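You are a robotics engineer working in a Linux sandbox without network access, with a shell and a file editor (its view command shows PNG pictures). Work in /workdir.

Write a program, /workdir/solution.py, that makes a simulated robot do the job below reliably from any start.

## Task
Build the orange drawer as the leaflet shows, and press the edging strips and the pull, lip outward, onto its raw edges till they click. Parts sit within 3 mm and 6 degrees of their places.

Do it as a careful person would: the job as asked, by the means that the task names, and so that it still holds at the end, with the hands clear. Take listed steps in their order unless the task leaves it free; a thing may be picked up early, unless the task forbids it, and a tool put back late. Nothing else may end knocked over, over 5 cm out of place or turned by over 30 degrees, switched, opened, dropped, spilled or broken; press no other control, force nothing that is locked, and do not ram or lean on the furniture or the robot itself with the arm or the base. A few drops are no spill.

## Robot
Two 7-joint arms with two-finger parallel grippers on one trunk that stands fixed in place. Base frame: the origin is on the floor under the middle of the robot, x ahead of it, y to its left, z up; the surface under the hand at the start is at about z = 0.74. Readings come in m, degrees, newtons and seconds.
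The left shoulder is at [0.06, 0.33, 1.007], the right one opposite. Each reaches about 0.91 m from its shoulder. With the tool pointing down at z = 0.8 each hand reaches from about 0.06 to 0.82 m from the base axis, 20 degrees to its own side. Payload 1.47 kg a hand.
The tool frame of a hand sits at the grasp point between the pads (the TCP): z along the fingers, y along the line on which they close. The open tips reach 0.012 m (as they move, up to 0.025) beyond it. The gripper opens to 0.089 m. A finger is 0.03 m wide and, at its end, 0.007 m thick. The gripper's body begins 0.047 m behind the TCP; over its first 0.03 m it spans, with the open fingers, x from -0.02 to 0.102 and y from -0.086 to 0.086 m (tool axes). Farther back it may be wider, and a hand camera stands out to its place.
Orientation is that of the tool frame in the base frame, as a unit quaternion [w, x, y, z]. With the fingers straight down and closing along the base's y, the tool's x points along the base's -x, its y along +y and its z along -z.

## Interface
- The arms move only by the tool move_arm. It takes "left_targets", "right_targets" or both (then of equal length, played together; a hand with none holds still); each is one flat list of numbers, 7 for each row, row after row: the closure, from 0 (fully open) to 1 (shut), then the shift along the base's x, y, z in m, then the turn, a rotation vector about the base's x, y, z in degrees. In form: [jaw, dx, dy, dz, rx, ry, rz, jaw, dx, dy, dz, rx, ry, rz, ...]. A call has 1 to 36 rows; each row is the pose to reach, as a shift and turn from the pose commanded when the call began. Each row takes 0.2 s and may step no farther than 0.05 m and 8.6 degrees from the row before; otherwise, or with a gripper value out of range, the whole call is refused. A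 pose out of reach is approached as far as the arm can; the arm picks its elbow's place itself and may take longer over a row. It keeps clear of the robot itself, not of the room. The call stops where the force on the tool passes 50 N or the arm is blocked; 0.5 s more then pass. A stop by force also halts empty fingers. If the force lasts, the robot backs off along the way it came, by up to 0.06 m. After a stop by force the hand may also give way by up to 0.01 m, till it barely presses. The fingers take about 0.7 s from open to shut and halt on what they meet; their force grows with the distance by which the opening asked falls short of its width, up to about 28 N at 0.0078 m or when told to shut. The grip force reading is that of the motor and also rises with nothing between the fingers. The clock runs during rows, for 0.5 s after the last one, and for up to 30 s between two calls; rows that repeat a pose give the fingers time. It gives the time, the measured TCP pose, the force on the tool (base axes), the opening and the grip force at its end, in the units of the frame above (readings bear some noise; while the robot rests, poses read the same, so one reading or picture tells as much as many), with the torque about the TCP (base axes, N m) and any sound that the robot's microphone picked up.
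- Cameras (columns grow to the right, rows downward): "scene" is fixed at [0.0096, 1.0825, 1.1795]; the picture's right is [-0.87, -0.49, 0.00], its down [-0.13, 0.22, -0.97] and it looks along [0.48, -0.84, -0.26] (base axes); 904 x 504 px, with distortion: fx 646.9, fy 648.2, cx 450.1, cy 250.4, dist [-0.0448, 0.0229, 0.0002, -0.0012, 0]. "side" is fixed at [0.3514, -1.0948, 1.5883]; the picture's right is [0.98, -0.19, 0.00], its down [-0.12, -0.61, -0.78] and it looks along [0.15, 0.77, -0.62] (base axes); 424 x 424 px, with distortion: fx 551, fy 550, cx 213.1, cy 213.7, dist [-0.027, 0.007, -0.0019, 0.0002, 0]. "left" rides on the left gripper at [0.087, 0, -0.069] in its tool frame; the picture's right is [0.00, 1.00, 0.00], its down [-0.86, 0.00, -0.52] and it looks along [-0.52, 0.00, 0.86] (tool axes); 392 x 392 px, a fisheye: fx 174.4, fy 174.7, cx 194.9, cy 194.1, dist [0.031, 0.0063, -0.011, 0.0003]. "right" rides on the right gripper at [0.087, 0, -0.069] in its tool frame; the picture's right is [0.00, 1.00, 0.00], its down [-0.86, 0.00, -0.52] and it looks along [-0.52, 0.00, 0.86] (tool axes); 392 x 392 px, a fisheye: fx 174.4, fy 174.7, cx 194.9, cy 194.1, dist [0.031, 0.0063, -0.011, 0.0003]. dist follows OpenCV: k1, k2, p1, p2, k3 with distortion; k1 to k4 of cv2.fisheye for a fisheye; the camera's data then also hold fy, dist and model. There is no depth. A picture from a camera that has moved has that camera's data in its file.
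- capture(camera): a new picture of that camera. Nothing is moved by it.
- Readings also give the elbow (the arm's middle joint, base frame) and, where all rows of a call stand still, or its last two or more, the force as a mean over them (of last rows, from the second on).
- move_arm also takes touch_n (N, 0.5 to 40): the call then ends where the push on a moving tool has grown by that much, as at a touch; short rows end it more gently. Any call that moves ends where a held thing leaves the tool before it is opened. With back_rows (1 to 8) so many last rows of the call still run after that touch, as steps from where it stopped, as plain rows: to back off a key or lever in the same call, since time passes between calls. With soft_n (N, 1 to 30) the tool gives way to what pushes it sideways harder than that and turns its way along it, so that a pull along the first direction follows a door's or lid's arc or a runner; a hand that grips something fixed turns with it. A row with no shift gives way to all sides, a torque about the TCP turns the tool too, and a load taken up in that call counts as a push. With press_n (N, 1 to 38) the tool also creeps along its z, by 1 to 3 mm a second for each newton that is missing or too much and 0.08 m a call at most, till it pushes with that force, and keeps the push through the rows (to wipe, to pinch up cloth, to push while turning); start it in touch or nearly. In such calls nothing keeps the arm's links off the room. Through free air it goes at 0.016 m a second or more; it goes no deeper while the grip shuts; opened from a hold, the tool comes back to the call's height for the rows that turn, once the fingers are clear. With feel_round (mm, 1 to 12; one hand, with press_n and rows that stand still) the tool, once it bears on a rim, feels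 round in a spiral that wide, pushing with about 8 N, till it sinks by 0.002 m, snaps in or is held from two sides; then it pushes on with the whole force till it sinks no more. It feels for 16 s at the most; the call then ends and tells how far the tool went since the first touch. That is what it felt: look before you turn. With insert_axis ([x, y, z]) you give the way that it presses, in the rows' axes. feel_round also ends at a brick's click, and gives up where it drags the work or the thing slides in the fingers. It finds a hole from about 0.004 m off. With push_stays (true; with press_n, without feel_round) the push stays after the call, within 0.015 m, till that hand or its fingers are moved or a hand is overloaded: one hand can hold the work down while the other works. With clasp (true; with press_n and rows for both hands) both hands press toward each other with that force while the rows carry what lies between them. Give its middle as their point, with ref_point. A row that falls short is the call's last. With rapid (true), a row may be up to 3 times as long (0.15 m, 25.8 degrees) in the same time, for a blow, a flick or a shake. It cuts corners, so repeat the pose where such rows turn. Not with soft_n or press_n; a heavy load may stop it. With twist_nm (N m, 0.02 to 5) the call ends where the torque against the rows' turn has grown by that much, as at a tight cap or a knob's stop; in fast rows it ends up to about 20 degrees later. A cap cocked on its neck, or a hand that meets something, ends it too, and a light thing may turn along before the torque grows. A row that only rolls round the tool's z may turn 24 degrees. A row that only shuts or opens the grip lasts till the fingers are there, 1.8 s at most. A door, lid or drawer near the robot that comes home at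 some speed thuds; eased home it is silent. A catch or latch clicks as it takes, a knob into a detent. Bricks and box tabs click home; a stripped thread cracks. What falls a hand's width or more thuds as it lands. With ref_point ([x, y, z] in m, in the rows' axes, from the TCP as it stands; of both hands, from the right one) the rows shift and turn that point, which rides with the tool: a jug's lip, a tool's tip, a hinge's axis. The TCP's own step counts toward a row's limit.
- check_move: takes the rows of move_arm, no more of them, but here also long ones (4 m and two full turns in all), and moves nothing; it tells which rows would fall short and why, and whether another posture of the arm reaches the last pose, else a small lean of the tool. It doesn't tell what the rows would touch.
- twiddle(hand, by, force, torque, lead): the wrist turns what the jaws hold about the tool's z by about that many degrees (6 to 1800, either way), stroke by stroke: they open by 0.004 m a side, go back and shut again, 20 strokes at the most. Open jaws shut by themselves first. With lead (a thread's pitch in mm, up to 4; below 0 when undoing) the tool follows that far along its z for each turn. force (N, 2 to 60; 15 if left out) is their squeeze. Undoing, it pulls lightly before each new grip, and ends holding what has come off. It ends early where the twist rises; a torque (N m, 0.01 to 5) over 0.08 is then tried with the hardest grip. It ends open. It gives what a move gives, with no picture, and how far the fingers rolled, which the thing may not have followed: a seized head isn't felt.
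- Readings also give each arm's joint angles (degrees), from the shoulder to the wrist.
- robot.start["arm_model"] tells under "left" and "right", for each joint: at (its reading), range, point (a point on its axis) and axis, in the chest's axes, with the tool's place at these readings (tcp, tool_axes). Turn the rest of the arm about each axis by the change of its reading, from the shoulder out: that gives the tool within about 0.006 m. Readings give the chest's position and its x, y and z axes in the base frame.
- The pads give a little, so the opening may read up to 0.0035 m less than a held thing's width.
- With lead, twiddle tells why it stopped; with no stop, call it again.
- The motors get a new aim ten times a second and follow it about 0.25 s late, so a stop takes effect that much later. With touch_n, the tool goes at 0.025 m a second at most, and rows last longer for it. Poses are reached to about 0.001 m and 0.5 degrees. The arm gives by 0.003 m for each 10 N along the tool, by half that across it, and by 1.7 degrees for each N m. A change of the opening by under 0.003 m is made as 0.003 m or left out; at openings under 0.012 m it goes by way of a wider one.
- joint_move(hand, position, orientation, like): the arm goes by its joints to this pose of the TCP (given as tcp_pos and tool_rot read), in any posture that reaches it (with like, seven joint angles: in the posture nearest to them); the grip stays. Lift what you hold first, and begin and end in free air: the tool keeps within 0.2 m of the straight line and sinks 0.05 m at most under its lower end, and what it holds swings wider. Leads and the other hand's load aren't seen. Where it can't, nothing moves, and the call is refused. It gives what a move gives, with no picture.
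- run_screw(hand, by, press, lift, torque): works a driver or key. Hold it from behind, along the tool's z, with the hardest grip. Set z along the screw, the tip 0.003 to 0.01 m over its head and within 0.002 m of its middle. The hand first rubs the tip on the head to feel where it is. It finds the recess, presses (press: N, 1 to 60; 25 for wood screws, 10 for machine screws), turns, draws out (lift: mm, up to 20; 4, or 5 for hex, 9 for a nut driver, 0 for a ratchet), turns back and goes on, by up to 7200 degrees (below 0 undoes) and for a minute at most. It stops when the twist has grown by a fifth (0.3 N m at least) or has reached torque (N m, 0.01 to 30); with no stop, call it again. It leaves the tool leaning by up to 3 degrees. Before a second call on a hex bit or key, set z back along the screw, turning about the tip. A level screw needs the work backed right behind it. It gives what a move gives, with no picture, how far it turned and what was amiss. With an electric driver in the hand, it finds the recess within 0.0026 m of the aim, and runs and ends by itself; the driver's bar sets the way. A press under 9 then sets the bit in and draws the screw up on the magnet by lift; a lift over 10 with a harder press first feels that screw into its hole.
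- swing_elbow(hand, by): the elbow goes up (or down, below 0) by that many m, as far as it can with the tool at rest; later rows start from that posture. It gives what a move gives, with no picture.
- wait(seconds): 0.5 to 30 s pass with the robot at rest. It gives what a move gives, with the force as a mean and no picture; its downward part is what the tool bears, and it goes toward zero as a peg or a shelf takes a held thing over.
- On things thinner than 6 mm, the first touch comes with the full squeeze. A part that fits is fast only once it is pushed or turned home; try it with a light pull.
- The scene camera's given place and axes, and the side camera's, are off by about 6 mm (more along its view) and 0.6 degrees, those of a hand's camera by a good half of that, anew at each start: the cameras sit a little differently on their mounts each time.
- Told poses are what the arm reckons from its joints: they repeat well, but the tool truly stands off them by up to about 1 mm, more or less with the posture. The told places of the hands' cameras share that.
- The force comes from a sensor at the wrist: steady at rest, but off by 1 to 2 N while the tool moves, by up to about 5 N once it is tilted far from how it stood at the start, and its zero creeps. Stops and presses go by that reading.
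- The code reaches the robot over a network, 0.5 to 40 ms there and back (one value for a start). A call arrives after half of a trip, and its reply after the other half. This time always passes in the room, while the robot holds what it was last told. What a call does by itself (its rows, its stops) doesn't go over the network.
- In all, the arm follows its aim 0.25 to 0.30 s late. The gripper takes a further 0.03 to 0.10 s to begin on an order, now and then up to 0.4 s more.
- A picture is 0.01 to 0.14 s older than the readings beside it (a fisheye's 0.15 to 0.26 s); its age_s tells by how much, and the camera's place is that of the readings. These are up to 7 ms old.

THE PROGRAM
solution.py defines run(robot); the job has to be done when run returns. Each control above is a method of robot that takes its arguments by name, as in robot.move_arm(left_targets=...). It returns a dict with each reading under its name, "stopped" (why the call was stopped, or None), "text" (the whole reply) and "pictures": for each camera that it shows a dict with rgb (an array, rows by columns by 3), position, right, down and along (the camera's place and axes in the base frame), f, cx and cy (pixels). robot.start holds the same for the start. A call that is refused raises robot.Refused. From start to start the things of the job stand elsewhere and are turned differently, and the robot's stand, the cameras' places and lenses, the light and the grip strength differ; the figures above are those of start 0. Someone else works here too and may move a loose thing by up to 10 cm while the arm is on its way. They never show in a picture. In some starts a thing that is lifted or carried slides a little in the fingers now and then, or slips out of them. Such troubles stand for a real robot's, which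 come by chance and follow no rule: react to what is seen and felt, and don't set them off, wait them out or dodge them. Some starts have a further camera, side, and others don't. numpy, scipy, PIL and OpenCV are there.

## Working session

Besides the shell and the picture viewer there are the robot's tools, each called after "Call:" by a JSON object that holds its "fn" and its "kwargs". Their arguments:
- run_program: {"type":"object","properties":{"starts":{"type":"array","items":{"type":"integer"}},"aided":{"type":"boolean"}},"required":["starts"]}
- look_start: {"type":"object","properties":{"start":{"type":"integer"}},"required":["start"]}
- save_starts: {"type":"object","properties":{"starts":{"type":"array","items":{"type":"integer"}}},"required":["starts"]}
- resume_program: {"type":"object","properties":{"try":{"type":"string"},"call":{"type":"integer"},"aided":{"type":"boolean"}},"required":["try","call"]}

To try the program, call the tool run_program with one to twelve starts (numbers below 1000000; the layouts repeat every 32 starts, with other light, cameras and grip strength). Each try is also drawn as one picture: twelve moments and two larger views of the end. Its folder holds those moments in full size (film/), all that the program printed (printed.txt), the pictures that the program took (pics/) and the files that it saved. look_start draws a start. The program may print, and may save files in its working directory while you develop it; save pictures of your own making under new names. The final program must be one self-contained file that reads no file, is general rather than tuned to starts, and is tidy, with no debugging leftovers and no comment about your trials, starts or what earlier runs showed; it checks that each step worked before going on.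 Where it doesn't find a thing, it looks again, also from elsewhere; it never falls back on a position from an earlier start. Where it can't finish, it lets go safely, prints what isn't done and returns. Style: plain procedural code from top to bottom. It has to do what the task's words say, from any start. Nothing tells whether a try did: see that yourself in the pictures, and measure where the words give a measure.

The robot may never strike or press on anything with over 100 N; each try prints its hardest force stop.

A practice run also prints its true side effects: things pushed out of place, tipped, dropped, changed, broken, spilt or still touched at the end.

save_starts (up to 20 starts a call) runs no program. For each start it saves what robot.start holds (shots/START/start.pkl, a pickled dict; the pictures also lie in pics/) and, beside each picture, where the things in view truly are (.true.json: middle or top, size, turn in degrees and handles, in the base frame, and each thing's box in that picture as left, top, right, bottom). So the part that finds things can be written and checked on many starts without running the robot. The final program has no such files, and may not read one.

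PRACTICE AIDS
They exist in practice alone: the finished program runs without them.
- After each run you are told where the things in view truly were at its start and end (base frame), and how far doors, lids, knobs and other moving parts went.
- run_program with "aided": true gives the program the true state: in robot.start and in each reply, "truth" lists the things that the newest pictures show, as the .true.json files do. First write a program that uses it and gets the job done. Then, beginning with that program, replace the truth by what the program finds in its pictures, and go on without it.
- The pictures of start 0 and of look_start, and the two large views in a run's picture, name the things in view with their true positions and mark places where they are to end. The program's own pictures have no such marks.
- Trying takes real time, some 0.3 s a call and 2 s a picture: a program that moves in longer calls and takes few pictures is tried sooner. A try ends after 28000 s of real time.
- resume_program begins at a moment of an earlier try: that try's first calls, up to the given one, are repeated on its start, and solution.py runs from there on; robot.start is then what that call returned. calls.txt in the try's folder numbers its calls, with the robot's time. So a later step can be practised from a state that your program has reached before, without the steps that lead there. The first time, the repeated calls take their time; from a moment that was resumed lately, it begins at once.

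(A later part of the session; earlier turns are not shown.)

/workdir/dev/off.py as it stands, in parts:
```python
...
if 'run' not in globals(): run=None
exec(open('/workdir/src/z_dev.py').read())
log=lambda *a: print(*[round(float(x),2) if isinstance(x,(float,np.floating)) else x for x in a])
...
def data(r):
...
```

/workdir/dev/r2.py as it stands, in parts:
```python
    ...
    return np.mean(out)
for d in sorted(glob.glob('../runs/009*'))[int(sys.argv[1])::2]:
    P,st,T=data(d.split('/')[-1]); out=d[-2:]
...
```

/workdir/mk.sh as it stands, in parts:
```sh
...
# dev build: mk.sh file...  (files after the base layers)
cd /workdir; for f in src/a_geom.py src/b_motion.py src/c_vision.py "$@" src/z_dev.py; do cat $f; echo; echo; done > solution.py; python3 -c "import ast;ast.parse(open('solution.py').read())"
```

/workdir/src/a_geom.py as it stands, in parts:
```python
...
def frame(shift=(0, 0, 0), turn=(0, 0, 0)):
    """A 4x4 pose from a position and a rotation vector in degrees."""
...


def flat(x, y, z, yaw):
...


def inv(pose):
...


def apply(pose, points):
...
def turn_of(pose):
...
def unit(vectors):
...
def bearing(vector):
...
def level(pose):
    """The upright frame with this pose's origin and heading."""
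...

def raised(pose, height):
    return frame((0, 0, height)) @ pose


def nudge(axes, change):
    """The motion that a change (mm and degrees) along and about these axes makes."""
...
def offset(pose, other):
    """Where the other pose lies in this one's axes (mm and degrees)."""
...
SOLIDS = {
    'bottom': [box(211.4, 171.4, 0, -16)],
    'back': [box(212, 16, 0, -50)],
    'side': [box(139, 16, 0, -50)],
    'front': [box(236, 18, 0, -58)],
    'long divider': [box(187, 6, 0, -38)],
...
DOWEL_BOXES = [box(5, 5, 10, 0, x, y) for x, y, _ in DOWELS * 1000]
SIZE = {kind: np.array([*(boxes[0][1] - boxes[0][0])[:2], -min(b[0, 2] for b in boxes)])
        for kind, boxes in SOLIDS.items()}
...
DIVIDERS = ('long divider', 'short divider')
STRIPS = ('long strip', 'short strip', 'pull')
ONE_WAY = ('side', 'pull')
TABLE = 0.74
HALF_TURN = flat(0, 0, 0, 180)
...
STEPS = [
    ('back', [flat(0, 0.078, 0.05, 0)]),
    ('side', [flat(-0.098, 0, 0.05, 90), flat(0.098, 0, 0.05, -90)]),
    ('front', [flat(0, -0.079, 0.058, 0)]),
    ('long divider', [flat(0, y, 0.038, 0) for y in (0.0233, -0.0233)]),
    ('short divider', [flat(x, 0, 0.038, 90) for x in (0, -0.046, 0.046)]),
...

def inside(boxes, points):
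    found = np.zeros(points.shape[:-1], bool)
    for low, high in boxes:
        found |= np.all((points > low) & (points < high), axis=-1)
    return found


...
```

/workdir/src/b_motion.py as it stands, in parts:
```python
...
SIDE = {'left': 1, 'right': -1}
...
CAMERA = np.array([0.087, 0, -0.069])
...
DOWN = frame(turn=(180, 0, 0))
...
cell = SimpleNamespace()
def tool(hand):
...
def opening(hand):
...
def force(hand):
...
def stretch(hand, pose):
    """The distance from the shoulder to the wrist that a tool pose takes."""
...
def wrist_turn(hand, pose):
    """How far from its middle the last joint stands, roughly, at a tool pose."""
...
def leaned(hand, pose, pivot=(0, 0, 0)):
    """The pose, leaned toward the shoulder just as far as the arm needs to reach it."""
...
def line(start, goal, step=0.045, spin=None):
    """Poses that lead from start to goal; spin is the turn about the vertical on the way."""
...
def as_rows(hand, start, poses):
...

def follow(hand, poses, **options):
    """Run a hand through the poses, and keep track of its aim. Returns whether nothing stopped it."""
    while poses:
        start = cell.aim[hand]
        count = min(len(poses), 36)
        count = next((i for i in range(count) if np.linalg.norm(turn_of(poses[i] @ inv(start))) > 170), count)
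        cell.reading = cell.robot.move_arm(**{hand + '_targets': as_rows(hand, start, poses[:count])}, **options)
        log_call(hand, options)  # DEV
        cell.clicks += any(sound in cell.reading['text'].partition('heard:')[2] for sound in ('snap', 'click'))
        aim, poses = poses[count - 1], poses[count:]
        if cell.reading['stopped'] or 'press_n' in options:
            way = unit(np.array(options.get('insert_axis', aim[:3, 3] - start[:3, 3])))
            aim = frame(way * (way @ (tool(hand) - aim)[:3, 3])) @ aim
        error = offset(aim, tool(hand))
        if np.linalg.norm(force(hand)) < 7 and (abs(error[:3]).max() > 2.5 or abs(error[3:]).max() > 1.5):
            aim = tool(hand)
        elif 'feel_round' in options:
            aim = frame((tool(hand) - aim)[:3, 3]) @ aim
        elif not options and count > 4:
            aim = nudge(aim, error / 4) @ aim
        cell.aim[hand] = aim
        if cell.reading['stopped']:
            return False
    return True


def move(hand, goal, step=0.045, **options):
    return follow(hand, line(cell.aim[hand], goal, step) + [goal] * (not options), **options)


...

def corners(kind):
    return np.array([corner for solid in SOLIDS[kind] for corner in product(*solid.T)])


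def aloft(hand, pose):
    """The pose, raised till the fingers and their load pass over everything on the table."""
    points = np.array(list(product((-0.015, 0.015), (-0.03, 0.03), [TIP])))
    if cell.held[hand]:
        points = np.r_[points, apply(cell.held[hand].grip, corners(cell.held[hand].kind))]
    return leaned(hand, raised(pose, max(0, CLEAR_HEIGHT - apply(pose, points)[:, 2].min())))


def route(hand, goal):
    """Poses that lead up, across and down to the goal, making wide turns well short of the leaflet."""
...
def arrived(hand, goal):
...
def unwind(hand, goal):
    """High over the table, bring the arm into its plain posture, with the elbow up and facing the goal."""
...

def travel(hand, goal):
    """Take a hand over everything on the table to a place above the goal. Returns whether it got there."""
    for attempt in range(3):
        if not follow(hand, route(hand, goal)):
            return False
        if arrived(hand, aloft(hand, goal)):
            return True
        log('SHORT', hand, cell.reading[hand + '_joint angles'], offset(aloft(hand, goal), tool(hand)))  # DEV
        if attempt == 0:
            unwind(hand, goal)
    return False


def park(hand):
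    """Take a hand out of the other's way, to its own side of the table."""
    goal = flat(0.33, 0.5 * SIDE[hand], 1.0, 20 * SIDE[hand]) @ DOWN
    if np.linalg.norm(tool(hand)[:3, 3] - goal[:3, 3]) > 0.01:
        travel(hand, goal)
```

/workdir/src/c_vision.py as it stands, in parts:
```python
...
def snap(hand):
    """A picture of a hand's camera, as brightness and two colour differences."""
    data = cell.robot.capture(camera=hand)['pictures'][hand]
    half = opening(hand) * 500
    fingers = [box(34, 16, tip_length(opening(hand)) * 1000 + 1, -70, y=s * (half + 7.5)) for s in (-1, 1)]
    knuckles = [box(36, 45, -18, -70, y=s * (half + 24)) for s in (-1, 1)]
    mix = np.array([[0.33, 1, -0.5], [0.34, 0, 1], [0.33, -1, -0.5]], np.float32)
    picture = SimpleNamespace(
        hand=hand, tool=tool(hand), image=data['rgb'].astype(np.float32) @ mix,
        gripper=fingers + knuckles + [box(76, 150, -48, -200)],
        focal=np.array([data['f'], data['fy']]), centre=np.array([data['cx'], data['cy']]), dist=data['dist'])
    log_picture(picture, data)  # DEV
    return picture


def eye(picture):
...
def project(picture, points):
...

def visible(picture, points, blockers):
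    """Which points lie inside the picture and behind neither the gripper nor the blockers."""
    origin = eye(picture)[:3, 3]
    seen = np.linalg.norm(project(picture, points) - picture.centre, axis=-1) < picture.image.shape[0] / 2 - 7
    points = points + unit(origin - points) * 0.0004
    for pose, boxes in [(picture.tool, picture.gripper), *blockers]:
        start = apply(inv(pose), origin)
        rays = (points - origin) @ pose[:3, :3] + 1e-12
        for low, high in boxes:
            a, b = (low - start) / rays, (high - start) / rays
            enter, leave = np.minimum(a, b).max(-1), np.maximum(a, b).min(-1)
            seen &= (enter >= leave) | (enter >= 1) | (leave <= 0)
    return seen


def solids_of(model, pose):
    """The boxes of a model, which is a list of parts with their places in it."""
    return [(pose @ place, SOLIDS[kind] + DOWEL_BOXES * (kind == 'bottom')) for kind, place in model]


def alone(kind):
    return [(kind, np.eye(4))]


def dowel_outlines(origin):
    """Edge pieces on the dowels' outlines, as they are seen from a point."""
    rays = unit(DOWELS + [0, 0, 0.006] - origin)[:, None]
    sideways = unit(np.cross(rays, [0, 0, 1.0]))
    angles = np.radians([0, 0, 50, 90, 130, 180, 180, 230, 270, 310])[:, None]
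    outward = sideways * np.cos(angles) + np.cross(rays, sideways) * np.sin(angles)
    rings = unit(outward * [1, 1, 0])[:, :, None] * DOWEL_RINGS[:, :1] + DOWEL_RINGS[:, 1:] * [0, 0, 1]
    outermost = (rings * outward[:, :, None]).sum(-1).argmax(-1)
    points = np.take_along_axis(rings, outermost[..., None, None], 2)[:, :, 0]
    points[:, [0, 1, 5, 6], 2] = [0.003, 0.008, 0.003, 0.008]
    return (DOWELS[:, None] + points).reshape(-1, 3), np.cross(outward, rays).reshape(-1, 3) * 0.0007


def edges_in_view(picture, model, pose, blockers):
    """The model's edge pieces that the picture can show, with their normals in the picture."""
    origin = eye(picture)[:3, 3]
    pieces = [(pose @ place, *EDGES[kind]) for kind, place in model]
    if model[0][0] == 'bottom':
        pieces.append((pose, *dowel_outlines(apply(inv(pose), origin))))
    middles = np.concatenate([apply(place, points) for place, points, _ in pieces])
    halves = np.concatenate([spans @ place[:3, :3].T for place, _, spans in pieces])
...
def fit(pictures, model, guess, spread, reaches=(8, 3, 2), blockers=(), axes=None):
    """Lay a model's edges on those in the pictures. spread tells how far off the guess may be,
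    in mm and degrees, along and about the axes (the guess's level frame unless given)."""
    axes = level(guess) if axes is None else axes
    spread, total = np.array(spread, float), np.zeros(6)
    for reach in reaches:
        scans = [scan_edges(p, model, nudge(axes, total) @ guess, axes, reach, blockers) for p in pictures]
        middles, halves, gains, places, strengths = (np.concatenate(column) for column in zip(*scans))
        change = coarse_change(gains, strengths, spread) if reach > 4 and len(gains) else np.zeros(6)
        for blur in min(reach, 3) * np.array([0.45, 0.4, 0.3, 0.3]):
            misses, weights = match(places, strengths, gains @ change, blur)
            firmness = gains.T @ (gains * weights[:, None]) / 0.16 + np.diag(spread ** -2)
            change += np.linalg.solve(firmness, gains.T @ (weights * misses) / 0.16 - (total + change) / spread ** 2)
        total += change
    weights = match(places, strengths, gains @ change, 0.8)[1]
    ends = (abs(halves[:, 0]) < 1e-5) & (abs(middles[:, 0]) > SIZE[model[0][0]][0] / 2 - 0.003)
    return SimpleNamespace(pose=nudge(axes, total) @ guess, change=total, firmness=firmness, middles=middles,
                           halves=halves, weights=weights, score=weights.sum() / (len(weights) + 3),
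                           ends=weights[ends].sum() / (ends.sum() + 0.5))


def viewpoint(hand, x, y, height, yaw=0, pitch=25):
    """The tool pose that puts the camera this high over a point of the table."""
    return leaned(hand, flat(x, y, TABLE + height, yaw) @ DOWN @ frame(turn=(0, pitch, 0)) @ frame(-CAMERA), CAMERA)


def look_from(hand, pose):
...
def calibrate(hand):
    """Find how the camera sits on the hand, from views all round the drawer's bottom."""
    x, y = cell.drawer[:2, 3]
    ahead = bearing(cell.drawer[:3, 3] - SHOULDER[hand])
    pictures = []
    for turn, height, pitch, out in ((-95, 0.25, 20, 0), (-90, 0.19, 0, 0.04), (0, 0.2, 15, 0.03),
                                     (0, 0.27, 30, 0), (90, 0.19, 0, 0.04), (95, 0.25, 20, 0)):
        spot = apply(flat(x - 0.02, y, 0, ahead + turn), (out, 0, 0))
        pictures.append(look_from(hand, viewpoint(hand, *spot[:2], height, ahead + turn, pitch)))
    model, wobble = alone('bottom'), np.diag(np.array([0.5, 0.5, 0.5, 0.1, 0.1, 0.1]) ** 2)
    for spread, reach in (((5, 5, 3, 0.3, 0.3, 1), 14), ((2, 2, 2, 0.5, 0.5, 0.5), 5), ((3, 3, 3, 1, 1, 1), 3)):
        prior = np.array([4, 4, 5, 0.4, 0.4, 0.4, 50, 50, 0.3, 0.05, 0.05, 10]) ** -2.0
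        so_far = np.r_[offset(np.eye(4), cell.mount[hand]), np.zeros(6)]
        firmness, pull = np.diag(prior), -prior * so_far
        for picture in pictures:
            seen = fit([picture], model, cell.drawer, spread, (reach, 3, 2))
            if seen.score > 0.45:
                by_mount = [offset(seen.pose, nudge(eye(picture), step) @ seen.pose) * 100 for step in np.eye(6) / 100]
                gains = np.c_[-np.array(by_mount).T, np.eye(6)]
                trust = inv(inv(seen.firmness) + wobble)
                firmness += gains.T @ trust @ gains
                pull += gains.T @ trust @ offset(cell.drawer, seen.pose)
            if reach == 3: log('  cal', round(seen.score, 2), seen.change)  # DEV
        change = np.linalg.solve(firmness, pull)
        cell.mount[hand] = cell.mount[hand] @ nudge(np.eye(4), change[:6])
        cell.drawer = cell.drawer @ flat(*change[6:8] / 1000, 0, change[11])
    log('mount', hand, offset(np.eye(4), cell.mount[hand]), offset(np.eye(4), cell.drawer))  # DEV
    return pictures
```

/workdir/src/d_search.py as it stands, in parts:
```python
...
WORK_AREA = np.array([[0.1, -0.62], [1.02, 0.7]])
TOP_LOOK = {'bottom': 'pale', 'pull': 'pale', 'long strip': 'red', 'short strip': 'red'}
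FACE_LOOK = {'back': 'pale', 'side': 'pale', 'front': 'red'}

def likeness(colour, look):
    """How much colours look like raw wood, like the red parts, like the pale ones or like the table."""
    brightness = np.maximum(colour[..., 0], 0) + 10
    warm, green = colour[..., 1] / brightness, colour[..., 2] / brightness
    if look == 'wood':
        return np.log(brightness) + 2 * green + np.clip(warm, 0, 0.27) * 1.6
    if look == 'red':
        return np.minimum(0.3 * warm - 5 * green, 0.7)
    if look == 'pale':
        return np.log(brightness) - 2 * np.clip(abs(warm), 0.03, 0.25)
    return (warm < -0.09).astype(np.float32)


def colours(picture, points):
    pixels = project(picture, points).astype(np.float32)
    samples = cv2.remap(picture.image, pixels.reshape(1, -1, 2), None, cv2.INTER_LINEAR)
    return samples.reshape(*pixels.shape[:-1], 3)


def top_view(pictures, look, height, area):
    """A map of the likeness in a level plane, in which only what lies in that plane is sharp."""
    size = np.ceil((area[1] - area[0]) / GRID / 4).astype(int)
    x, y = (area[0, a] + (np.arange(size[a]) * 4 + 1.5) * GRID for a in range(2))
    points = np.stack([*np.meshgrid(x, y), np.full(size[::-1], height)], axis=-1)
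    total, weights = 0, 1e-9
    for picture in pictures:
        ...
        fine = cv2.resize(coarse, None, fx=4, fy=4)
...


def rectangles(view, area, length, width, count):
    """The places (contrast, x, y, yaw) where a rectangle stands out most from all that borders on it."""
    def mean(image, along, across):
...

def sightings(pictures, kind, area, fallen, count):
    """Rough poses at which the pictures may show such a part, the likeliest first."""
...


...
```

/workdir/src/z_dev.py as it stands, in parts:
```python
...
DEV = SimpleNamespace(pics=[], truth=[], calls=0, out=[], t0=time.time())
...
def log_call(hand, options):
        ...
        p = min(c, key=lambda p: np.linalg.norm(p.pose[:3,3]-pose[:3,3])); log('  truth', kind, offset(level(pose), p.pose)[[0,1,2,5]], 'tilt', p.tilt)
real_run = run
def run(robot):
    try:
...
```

```bash
cd /workdir && cp -r src dev/src_v0 && python3 - <<'E'
import re
def sub(path, old, new):
    s=open(path).read(); assert s.count(old)==1,(path,old); open(path,'w').write(s.replace(old,new))
a,b,c='src/a_geom.py','src/b_motion.py','src/c_vision.py'
sub(a,'''def raised(pose, height):''','''def rolled(degrees):
    return frame(turn=(degrees, 0, 0))


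def roll_of(pose):
    """How far a pose is rolled about its own x from upright."""
    return bearing([pose[2, 2], pose[2, 1]])


def raised(pose, height):''')
sub(b,'''def corners(kind):
    return np.array([corner for solid in SOLIDS[kind] for corner in product(*solid.T)])


''','')
sub(b,'corners(cell.held[hand].kind))','corners(SOLIDS[cell.held[hand].kind]))')
sub(c,'''def solids_of(model, pose):
    """The boxes of a model, which is a list of parts with their places in it."""
    return [(pose @ place, SOLIDS[kind] + DOWEL_BOXES * (kind == 'bottom')) for kind, place in model]


def alone(kind):
    return [(kind, np.eye(4))]


''','')
sub(a,'''def inside(boxes, points):''','''def alone(kind):
    """A model of one part. A model is a list of parts with their places in it."""
    return [(kind, np.eye(4))]


def solids_of(model, pose):
    return [(pose @ place, SOLIDS[kind] + DOWEL_BOXES * (kind == 'bottom')) for kind, place in model]


def corners(boxes):
    return np.array([corner for solid in boxes for corner in product(*solid.T)])


def distances(points, solids):
    """How far each point lies from the nearest of the solids."""
    nearest = np.ones(len(points))
    for pose, boxes in solids:
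        local = apply(inv(pose), points)
        for low, high in boxes:
            nearest = np.minimum(nearest, np.linalg.norm(local - np.clip(local, low, high), axis=1))
    return nearest


def inside(boxes, points):''')
s=open(b).read()
i,j=s.index('def follow('),s.index('def move(')
s=s[:i]+'''def listen(reply):
    cell.clicks += any(sound in reply['text'].partition('heard:')[2] for sound in ('snap', 'click'))
    return reply


def note_aim(hand, aim, options, settled):
    """Keep track of the commanded pose, from which the next call's rows count."""
    if cell.reading['stopped'] or 'press_n' in options:
        way = unit(np.array(options.get('insert_axis', (aim - cell.aim[hand])[:3, 3])))
        aim = frame(way * (way @ (tool(hand) - aim)[:3, 3])) @ aim
    error = offset(aim, tool(hand))
    if np.linalg.norm(force(hand)) < 7 and (abs(error[:3]).max() > 2.5 or abs(error[3:]).max() > 1.5):
        aim = tool(hand)
    elif abs(error[:3]).max() > 15 or abs(error[3:]).max() > 6:
        aim = tool(hand)
    elif 'feel_round' in options:
        aim = frame((tool(hand) - aim)[:3, 3]) @ aim
    elif settled:
        aim = nudge(aim, error / 4) @ aim
    cell.aim[hand] = aim


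def check_load(hand):
    part = cell.held[hand]
    if part and (opening(hand) < 0.002 or 'left the tool' in (cell.reading['stopped'] or '')):
        cell.held[hand], cell.last_seen[part.kind] = None, tool(hand) @ part.grip
        raise RuntimeError(f'the {part.kind} slipped out of the fingers')


def follow(hand, poses, **options):
    """Run a hand through the poses. Returns whether it got through them."""
    while poses:
        start = cell.aim[hand]
        count = min(len(poses), 36)
        count = next((i for i in range(1, count) if np.linalg.norm(turn_of(poses[i] @ inv(start))) > 170), count)
        rows = {hand + '_targets': as_rows(hand, start, poses[:count])}
        cell.reading = listen(cell.robot.move_arm(**rows, **options))
        log_call(hand, options)  # DEV
        note_aim(hand, poses[count - 1], options, settled=not options and count > 4)
        check_load(hand)
        if cell.reading['stopped'] or 'out of reach' in cell.reading['text']:
            return False
        poses = poses[count:] and line(cell.aim[hand], poses[count]) + poses[count + 1:]
    return True


'''+s[j:]
i,j=s.index('def travel('),s.index('def park(')
s=s[:i]+'''def travel(hand, goal):
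    """Take a hand over everything on the table to a place above the goal. Returns whether it got there."""
    for attempt in range(3):
        complete = follow(hand, route(hand, goal))
        if cell.reading['stopped']:
            raise RuntimeError(f'the {hand} arm was stopped on its way')
        if arrived(hand, aloft(hand, goal)):
            return True
        log('SHORT', hand, cell.reading[hand + '_joint angles'], offset(aloft(hand, goal), tool(hand)))  # DEV
        if attempt < 2 and not complete:
            unwind(hand, goal)
    return False


def back_off(hand, distance):
    move(hand, leaned(hand, cell.aim[hand] @ frame((0, 0, -distance))), 0.015)


'''+s[j:]
open(b,'w').write(s)
sub(c,"data = cell.robot.capture(camera=hand)['pictures'][hand]","data = listen(cell.robot.capture(camera=hand))['pictures'][hand]")
sub(c,"""np.float32)
    picture = SimpleNamespace(""","""np.float32)
    mix[:, 1:] -= mix[:, :1] * cell.tint[hand]
    picture = SimpleNamespace(""")
sub(c,'''def visible(picture''','''def colours(picture, points):
    pixels = project(picture, points).astype(np.float32)
    samples = cv2.remap(picture.image, pixels.reshape(1, -1, 2), None, cv2.INTER_LINEAR)
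    return samples.reshape(*pixels.shape[:-1], 3)


def visible(picture''')
sub(c,'''    return SimpleNamespace(pose=nudge(axes, total) @ guess, change=total, firmness=firmness, middles=middles,
                           halves=halves, weights=weights, score=weights.sum() / (len(weights) + 3),
''','''    return SimpleNamespace(pose=nudge(axes, total) @ guess, change=total, firmness=firmness,
                           score=weights.sum() / (len(weights) + 3), merit=(weights - 0.45).sum(),
''')
sub(c,'''    """The tool pose that puts the camera this high over a point of the table."""
    return leaned(hand, flat(x, y, TABLE + height, yaw) @ DOWN @ frame(turn=(0, pitch, 0)) @ frame(-CAMERA), CAMERA)
''','''    """The tool pose that puts the camera this high over a point of the table, or as near to that
    as the leaflet and the hand's own shoulder allow."""
    camera = flat(min(x, cell.turning_x + 0.15), y, TABLE + height, yaw)
    pose = camera @ DOWN @ frame(turn=(0, pitch, 0)) @ frame(-CAMERA)
    while stretch(hand, pose) < 0.19 or apply(pose, (0, 0, -0.25))[0] < 0.17:
        pose[0, 3] += 0.01
    return leaned(hand, pose, CAMERA)
''')
sub(c,'''    """Find how the camera sits on the hand, from views''','''    """Find how the camera sits on the hand, and its colour cast, from views''')
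sub(c,'''    log('mount', hand, offset(np.eye(4), cell.mount[hand]), offset(np.eye(4), cell.drawer))  # DEV
    return pictures
''','''    plain = apply(cell.drawer, list(product((-0.06, 0, 0.06), (-0.05, 0, 0.05), [0])))
    grey = np.concatenate([colours(picture, plain) for picture in pictures])
    cell.tint[hand] += np.median(grey[:, 1:] / (grey[:, :1] + 1), axis=0)
    log('mount', hand, offset(np.eye(4), cell.mount[hand]), offset(np.eye(4), cell.drawer), used)  # DEV
    if used < 4:
        raise RuntimeError('the bottom is not where it was seen')
''')
sub(c,"firmness, pull = np.diag(prior), -prior * so_far","firmness, pull, used = np.diag(prior), -prior * so_far, 0")
sub(c,"""            if reach == 3: log('  cal', round(seen.score, 2), seen.change)  # DEV
""","""                used += 1
""")
d='src/d_search.py'
s=open(d).read()
s=s[:s.index('def colours')]+s[s.index('def top_view'):s.index('def sightings')]
s=s.replace("TOP_LOOK = {'bottom': 'pale', 'pull': 'pale',","TOP_LOOK = {'pull': 'grey',").replace("'back': 'pale', 'side': 'pale'","'back': 'grey', 'side': 'grey'")
s=s.replace("""    if look == 'pale':
        return np.log(brightness) - 2 * np.clip(abs(warm), 0.03, 0.25)
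    return (warm < -0.09).astype(np.float32)
""","""    return 0.2 * np.log(brightness) - 3 * np.clip(abs(warm - 0.04), 0.03, 0.16)
""").replace("like the red parts, like the pale ones or like the table","like the red parts or like the grey ones")
s+='''def obstacles(but=None):
    """The solids of the drawer and of the known loose parts."""
    return solids_of(cell.built, cell.drawer) + [(part.pose, SOLIDS[part.kind]) for part in cell.loose if part is not but]


def to_middle(kind):
    return frame((0, 0, -0.006 if kind in STRIPS else -SIZE[kind][2] / 2))


def taken(kind, pose):
    """Whether a known part already lies where this one would."""
    spine = apply(pose @ to_middle(kind), np.linspace(-0.45, 0.45, 19)[:, None] * [SIZE[kind][0], 0, 0])
    return np.mean(distances(spine, obstacles()) < min(SIZE[kind][1] / 4, 0.003)) > 0.4


def sightings(pictures, kind, area, fallen, count):
    """Rough poses at which the pictures may show such a part, the likeliest first."""
    length, width, height = SIZE[kind]
    rests = np.arange(0, 0.08, 0.012) if fallen else (-0.002, 0.012) if kind in STRIPS else (0, 0.006)
    postures = [(0, TOP_LOOK.get(kind, 'wood'), width, height)]
    if fallen and kind not in STRIPS:
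        postures.append((90, FACE_LOOK.get(kind, 'wood'), height, width))
    found = []
    for (roll, look, across, tall), rest in product(postures, rests):
        view = top_view(pictures, look, TABLE + rest + tall, area)
        for contrast, x, y, yaw in rectangles(view, area, length, across, count + 4):
            found.append((contrast, x, y, TABLE + rest + tall / 2, yaw, roll))
    best = []
    for contrast, x, y, z, yaw, roll in sorted(found, reverse=True):
        if len(best) < count and all(np.hypot(*(other.pose[:2, 3] - (x, y))) > 0.022 for other in best):
            pose = flat(x, y, z, yaw) @ rolled(roll) @ frame((0, 0, height / 2))
            if not taken(kind, pose):
                best.append(SimpleNamespace(kind=kind, pose=pose, contrast=contrast, fallen=fallen))
    return best


def nearest(pictures, pose, count):
    """The pictures that show a place from closest by."""
    points = apply(pose, [(x, 0, 0) for x in (-0.06, 0, 0.06)])
    showing = [picture for picture in pictures if visible(picture, points, []).sum() > 1]
    return sorted(showing, key=lambda picture: np.linalg.norm((eye(picture) - pose)[:3, 3]))[:count] or pictures[:1]


def unrest(kind, pose):
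    """How unlikely it is that a part has come to rest in this pose."""
    stable = (0, 16, 44, 90, 180) if kind == 'pull' else (0, 45, 90, 180) if kind in STRIPS else (0, 90, 180)
    sunk = TABLE - apply(pose, corners(SOLIDS[kind]))[:, 2].min()
    return np.clip(abs(abs(roll_of(pose)) - np.array(stable)).min() - 4, 0, 8) + max(0, sunk - 0.002) * 3000


def refine(pictures, part):
    """Lay a part's edges on those in the pictures in each way that it may lie, and keep the best."""
    kind, middle, blockers = part.kind, to_middle(part.kind), obstacles(part)
    tumbled = part.fallen or kind in STRIPS
    spread = (2, 2, 3, 2, 2.5, 1) if tumbled else (2, 1.5, 3, 0.3, 1.5, 1)
    guesses = [part.pose @ middle @ rolled(roll) @ flat(0, 0, 0, turn) @ inv(middle)
               for roll in range(0, 360, 15 if tumbled else 360) for turn in (0, 180)[:1 + (kind in ONE_WAY)]]
    fits = [fit(pictures, alone(kind), guess, spread, (8, 3, 2), blockers, level(part.pose @ middle)) for guess in guesses]
    best = max(fits, key=lambda seen: seen.merit - unrest(kind, seen.pose))
    part.pose, part.score, part.ends = best.pose, best.score, best.ends
    part.margin = dev_margin(kind, best, fits)  # DEV


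def missing(kind):
    """How many parts of a kind are still needed but not known."""
    known = [name for name, _ in cell.built] + [part.kind for part in [*cell.loose, *cell.held.values()] if part]
    return len(dict(STEPS)[kind]) - known.count(kind)


def find_parts(pictures, kind, area, fallen):
    """Add the missing parts of a kind that the pictures show to the known ones."""
    candidates = sightings(pictures, kind, area, fallen, missing(kind) + (5 if fallen else 2))
    for part in candidates:
        refine(nearest(pictures, part.pose, 5), part)
        part.belief = part.score + 0.5 * part.ends + min(part.contrast, 0.4)
    for part in sorted(candidates, key=lambda part: -part.belief):
        if missing(kind) > 0 and part.belief > (0.7 if kind == 'pull' else 0.95) and not taken(kind, part.pose):
            cell.loose.append(part)
    log_candidates(kind, candidates)  # DEV


def survey(shift):
    """Pictures of the whole table, each hand taking those of its own side."""
    x, y = cell.turning_x + shift, cell.drawer[1, 3]
    stations = ((-0.17, 0.14), (-0.02, 0.14), (0.13, 0.14), (0.13, 0.34), (-0.02, 0.34), (-0.17, 0.34))
    return [look_from(hand, viewpoint(hand, x + ahead, y + (aside - shift) * SIDE[hand], 0.27))
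            for hand in HANDS for ahead, aside in stations]


def nearer_hand(pose):
    return 'left' if pose[1, 3] > 0 else 'right'


def look_around(hand, pose):
    x, y = pose[:2, 3]
    stations = ((0, 0), (0.12, -0.1), (0.12, 0.1), (-0.12, 0.1), (-0.12, -0.1))
    return [look_from(hand, viewpoint(hand, x + ahead, y + aside, 0.23)) for ahead, aside in stations]


def search(kind):
    """Look for the missing parts of a kind round where one was last seen, and then all over the table."""
    if missing(kind) and kind in cell.last_seen:
        last = cell.last_seen[kind]
        find_parts(look_around(nearer_hand(last), last), kind, last[:2, 3] + [[-0.26], [0.26]], fallen=True)
    for shift in (0.04, -0.06):
        if missing(kind):
            cell.views = survey(shift)
            find_parts(cell.views, kind, WORK_AREA, fallen=True)


def examine(hand, part):
    """Look at a part from both of its sides and from above, to see how it lies."""
    above = min((level(part.pose), level(part.pose) @ HALF_TURN), key=lambda pose: abs(wrist_turn(hand, pose @ DOWN)))
    pictures = [look_from(hand, viewpoint(hand, *apply(above, (0.05, aside, 0))[:2], 0.19, bearing(above[:3, 0]), 0))
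                for aside in (-0.2, -0.09, 0.09, 0.2, 0)]
    refine(pictures, part)
    log(' examined', part.kind, part.score, part.ends, 'roll', roll_of(part.pose), 'margin', part.margin)  # DEV
    return pictures


def bare(pictures, points):
    """Whether the pictures show the blue table top under each of these points."""
    points = np.c_[points[:, :2], np.full(len(points), TABLE)]
    blue, total = 0, 1
    for picture in pictures:
        colour = colours(picture, points)
        weight = visible(picture, points, []) / np.linalg.norm(points - eye(picture)[:3, 3], axis=1) ** 4
        blue, total = blue + weight * (colour[:, 1] < -0.03 * colour[:, 0]), total + weight
    return blue / total > 0.3


def find_drawer(pictures, guesses=()):
    """Find the drawer by its FRONT label or from the guesses. Returns whether the pictures show it."""
    height = TABLE + SIZE['bottom'][2]
    labels = []
    for _, x, y, yaw in sorted(rectangles(top_view(pictures, 'red', height, WORK_AREA), WORK_AREA, 0.05, 0.014, 4))[::-1]:
        if len(labels) < 5 and all(np.hypot(*(label[:2, 3] - (x, y))) > 0.03 for label in labels):
            labels.append(flat(x, y, height, yaw))
    guesses = [*guesses] + [label @ flat(0, 0, 0, turn + error) @ frame((0, 0.078, 0))
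                            for label in labels for turn in (0, 180) for error in (-8, 0, 8)]
    fits = [fit(pictures, cell.built, guess, (4, 4, 2, 0.3, 0.3, 2), (14, 5, 2)) for guess in guesses]
    best = max(fits, key=lambda seen: seen.score)
    log('drawer', offset(np.eye(4), best.pose), np.array([seen.score for seen in fits[:12]]))  # DEV
    if best.score > 0.5:
        cell.drawer = flat(*best.pose[:2, 3], height, bearing(best.pose[:3, 0]))
    return best.score > 0.5
'''
open(d,'w').write(s)
z='src/z_dev.py'
sub(z,"real_run = run\n",'''def dev_margin(kind, best, fits):
    alt = [s.merit - unrest(kind, s.pose) for s in fits if min(np.linalg.norm(offset(best.pose@h, s.pose)[3:]) for h in [np.eye(4)]+[HALF_TURN]*(kind not in ONE_WAY)) > 25]
    return round(best.merit - unrest(kind, best.pose) - max(alt)) if alt else ''
def log_candidates(kind, cs):
    log('found', kind, ' '.join(('+' if any(q is p for q in cell.loose) else '-') + '%.0f/%.0f/%.0f' % (p.contrast*100, p.score*100, p.ends*100) + ('(%.0f,%.0f,%.0f r%.0f m%s)' % (*p.pose[:3,3]*1000, roll_of(p.pose), p.margin) if any(q is p for q in cell.loose) or p.fallen else '') for p in cs))
real_run = run
''')
E
cd dev && sed -i 's/^        p.image=p.rgb.astype(np.float32)@\(.*\);out.append(p)/        p.image=p.rgb.astype(np.float32)@\1;out.append(p)\n        p.image[...,1:]-=p.image[...,:1]*pickle.loads(p.state).get("tint",{}).get(p.hand,0)/' off.py && cat > s3.py <<'E'
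import off
from off import *
out=[]
off.log=lambda *a: out.append(' '.join(str(x) for x in a[1:]))
import re
for d in sorted(glob.glob('../runs/009*'))[int(sys.argv[1])::2]:
    P,st,T=data(d.split('/')[-1]); V=[p for p,s in zip(P,st) if s=='survey']; out.clear(); t=time.time()
    for h in HANDS:
        c=np.array([np.median(colours(p,apply(cell.drawer,[(x,y,0) for x in (-.06,0,.06) for y in (-.05,0,.05)])),0) for p,s in zip(P,st) if s=='cal' and p.hand==h])
        for p in V:
            if p.hand==h: p.image[...,1:]-=p.image[...,:1]*(c[:,1:]/c[:,:1]).mean(0)
    m,D=cell.mount,cell.drawer; cell.mount={h:np.eye(4) for h in HANDS}; cell.loose=[]
    find_drawer(P[:3]); e=offset(D,cell.drawer)[[0,1,5]]; cell.mount,cell.drawer=m,D
    sc=out.pop().split('] ')[1][:32]
    for kind in ('front','back','side')+DIVIDERS+STRIPS: find_parts(V,kind,WORK_AREA,False)
    bad=[(q.kind,q.tilt) for q in T if min([np.linalg.norm((p.pose-q.pose)[:2,3]) for p in cell.loose if p.kind==q.kind]+[1])>.016]
    print(d[-2:],e,sc,'BAD',bad,round(time.time()-t),re.sub(r'\(\d+,-?\d+,\d+ r-?[0-4] m\)|\d+,-?\d+,\d+ |ider|ong |hort |trip','',' | '.join(out)))
E
export OMP_NUM_THREADS=1 OPENBLAS_NUM_THREADS=1; (python3 s3.py 0 > /tmp/a0 & python3 s3.py 1 > /tmp/a1; wait); cat /tmp/a0 /tmp/a1
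```

```text
t0 [ 6.83 -0.02 -0.34] [0.82 0.82 0.82 0.35 0.34 0.31 0 BAD [] 23 front +57/81/71 -19/25/20 -8/34/23 | back +54/78/70 -15/29/37 -15/28/15 | side +46/73/53(r0 m28) +44/79/63(r0 m33) -29/44/37 -19/20/20 | ldiv +53/60/64 +50/63/54 -23/28/16 -20/17/9 | sdiv +88/62/56 +70/65/57 +63/62/67 -30/26/17 -29/26/33 | ls +39/75/61(r-2 m21) -9/43/36 -4/53/24 | ss +47/70/71(r-38 m1) +46/65/64(r-3 m13) -10/40/46 -7/43/52 | pull +24/75/67(r2 m34) -3/47/16 -3/5/15
13 [-2.25  2.81 -0.5 ] [0.19 0.23 0.26 0.21 0.24 0.22 0 BAD [] 22 front +71/67/45 -12/62/28 -7/26/40 | back +56/84/76 -8/20/19 -6/0/0 | side +53/78/66(r-0 m40) +53/73/59(r0 m28) -22/39/27 -21/48/30 | ldiv +62/75/71 +61/71/72 -8/22/30 -8/25/32 | sdiv +63/73/78 +63/77/78 +49/77/79 -9/29/42 -9/19/3 | ls +40/77/78(r-6 m48) -2/47/16 -2/13/11 | ss +46/79/72(r0 m28) +32/66/70(r163 m0) -13/59/42 -11/54/38 | pull +26/75/62(r2 m36) -6/15/7 -6/32/16
23 [ 0.2  -3.29  0.22] [0.73 0.73 0.73 0.2  0.26 0.17 0 BAD [] 21 front +60/90/79 -9/29/10 -7/15/7 | back +52/84/70 -11/37/12 -7/6/12 | side +60/84/70(r-0 m19) +41/83/73(r-0 m42) -32/37/34 -26/41/26 | ldiv +64/69/79 +62/66/76 -13/64/70 -11/55/0 | sdiv +78/66/74 +67/70/80 +65/69/74 -14/22/22 -13/29/26 | ls +39/70/79(r-2 m45) -4/50/15 -2/44/2 | ss +49/81/80(r3 m26) +40/68/74(r-91 m21) -15/50/61 -11/55/34 | pull +28/76/79(r-2 m60) -8/36/20 -7/23/33
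28 [ 2.65 -2.65 -0.03] [0.84 0.84 0.49 0.36 0.35 0.31 0 BAD [] 22 front +37/94/89 -14/46/24 -10/29/32 | back +44/80/71 -8/38/50 -7/50/65 | side +46/81/70(r-0 m40) +44/77/73(r-0 m39) -26/47/45 -20/53/44 | ldiv +65/80/77 +56/80/76 -16/60/79 -10/21/38 | sdiv +84/80/78 +68/83/78 +66/80/76 -19/85/70 -16/36/0 | ls +41/79/82(r-2 m34) -3/58/32 -3/62/35 | ss +47/81/78(r-1 m18) +36/74/76(r-1 m23) -10/47/29 -8/71/25 | pull +16/68/44(r-4 m43) -5/23/41 -4/7/4
t5 [-2.37  2.19 -0.35] [0.24 0.28 0.28 0.86 0.86 0.85 0 BAD [] 23 front +31/74/75 -20/22/25 -16/15/0 | back +48/82/62 -13/11/15 -12/14/2 | side +50/83/73(r-0 m37) +44/78/71(r0 m31) -23/47/30 -23/50/45 | ldiv +62/83/77 +58/84/76 -14/17/22 -10/30/18 | sdiv +81/82/77 +75/84/83 +71/82/79 -27/14/28 -26/67/48 | ls +47/85/76(r-0 m38) -5/47/21 -4/56/28 | ss +38/79/68(r-0 m21) +36/77/61(r118 m3) -9/49/41 -9/69/22 | pull +11/79/67(r-1 m63) -6/11/13 -6/13/6
t7 [ 0.18 -0.1   0.02] [0.2  0.28 0.3  0.79 0.79 0.79 0 BAD [] 23 front +58/89/90 -15/19/6 -12/23/8 | back +39/81/76 -15/40/9 -14/45/17 | side +57/82/75(r0 m23) +44/81/73(r-0 m37) -30/39/31 -26/43/27 | ldiv +56/72/74 +47/76/73 -20/35/21 -20/34/16 | sdiv +80/78/87 +70/78/79 +69/75/88 -27/32/17 -23/27/10 | ls +39/77/86(r3 m32) -2/51/20 -1/48/29 | ss +46/85/82(r-97 m25) +42/80/81(r2 m31) -11/39/66 -10/46/38 | pull +16/73/60(r-48 m34) -5/31/50 -4/6/7
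12 [-1.33  0.15 -0.36] [0.25 0.32 0.25 0.76 0.76 0.76 0 BAD [] 22 front +62/88/75 -17/25/4 -13/26/16 | back +45/78/65 -9/10/8 -9/10/12 | side +58/75/65(r0 m26) +45/81/69(r-0 m25) -26/42/39 -26/37/22 | ldiv +54/73/71 +54/66/68 -9/12/16 -9/10/17 | sdiv +66/66/73 +65/69/70 +64/72/69 -12/35/20 -10/46/16 | ls +39/82/73(r1 m29) -7/61/40 -2/60/16 | ss +44/63/65(r2 m14) +38/73/74(r2 m27) -8/57/17 -6/44/23 | pull +16/58/41(r-43 m15) -6/21/26 -5/62/0
17 [ 2.66  3.11 -0.26] [0.81 0.81 0.2  0.34 0.33 0.28 0 BAD [] 19 front +40/85/68 -12/29/30 -7/58/18 | back +47/72/57 -9/33/37 -7/0/0 | side +57/70/53(r0 m23) +32/63/62(r-1 m21) -20/47/28 -18/55/42 | ldiv +56/84/80 +54/86/81 -15/15/52 -11/32/51 | sdiv +82/83/76 +78/83/83 +65/84/78 -14/23/20 -12/36/29 | ls +43/82/80(r-0 m26) -9/71/34 -4/49/53 | ss +38/81/76(r-6 m14) +36/79/80(r3 m17) -11/48/32 -9/66/30 | pull +24/74/68(r2 m33) -5/16/17 -5/15/9
25 [ 1.12 -3.01  0.65] [0.82 0.82 0.82 0.22 0.27 0.23 0 BAD [] 21 front +52/89/78 -21/26/18 -18/21/5 | back +49/86/75 -14/25/18 -13/22/7 | side +55/81/77(r-0 m47) +45/85/77(r0 m39) -27/43/33 -26/44/31 | ldiv +61/75/67 +59/71/68 -16/26/3 -15/20/9 | sdiv +78/73/61 +72/75/70 +67/70/62 -17/20/11 -16/26/14 | ls +38/77/70(r-1 m42) -4/50/21 -2/14/11 | ss +37/74/69(r-1 m29) +36/71/71(r1 m24) -20/56/46 -9/67/37 | pull +16/67/67(r-43 m31) -5/22/2 -5/32/17
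t4 [-0.59  1.13  0.32] [0.26 0.28 0.2  0.83 0.83 0.82 0 BAD [] 22 front +51/82/66 -10/19/23 -7/38/47 | back +30/73/59 -13/32/28 -10/18/31 | side +47/71/63(r0 m21) +44/75/64(r-0 m20) -39/47/39 -31/49/43 | ldiv +66/84/79 +56/78/75 -8/26/24 -8/32/22 | sdiv +79/76/75 +77/80/75 +70/78/82 -14/30/30 -11/40/29 | ls +35/84/81(r-1 m52) -2/53/27 -2/55/23 | ss +41/75/70(r-11 m16) +39/77/79(r-2 m17) -9/41/17 -9/58/33 | pull +27/74/73(r16 m34) -4/23/34 -4/18/39
t6 [-1.34 -2.58 -0.43] [0.83 0.83 0.83 0.22 0.28 0.22 0 BAD [] 21 front +40/81/80 -23/51/41 -22/37/45 | back +46/86/70 -21/31/5 -19/0/0 | side +55/74/67(r0 m24) +25/76/61(r0 m25) -17/15/70 -15/41/34 | ldiv +59/70/68 +57/72/67 -26/41/21 -15/51/19 | sdiv +68/72/64 +64/76/73 +57/73/68 -18/19/80 -14/42/49 | ls +41/59/54(r-90 m1) -5/62/38 -3/55/38 | ss +41/66/78(r1 m18) +36/75/59(r-0 m26) -11/54/31 -10/64/44 | pull +9/60/41(r-48 m7) -4/10/14 -4/11/9
t8 [ 1.25  0.94 -0.17] [0.65 0.75 0.75 0.28 0.32 0.32 0 BAD [] 22 front +58/91/78 -10/11/10 -9/13/10 | back +33/84/77 -10/15/12 -9/14/9 | side +44/89/78(r-0 m34) +38/84/77(r-0 m30) -28/42/31 -23/49/38 | ldiv +53/74/69 +53/75/72 -12/15/20 -12/15/14 | sdiv +71/74/78 +61/78/78 +57/73/79 -12/16/12 -12/17/13 | ls +42/72/72(r-3 m51) -2/56/28 -2/32/50 | ss +46/79/70(r1 m25) +35/77/74(r-91 m29) -11/40/55 -11/52/32 | pull +27/77/68(r-2 m48) -5/23/28 -4/57/27
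```

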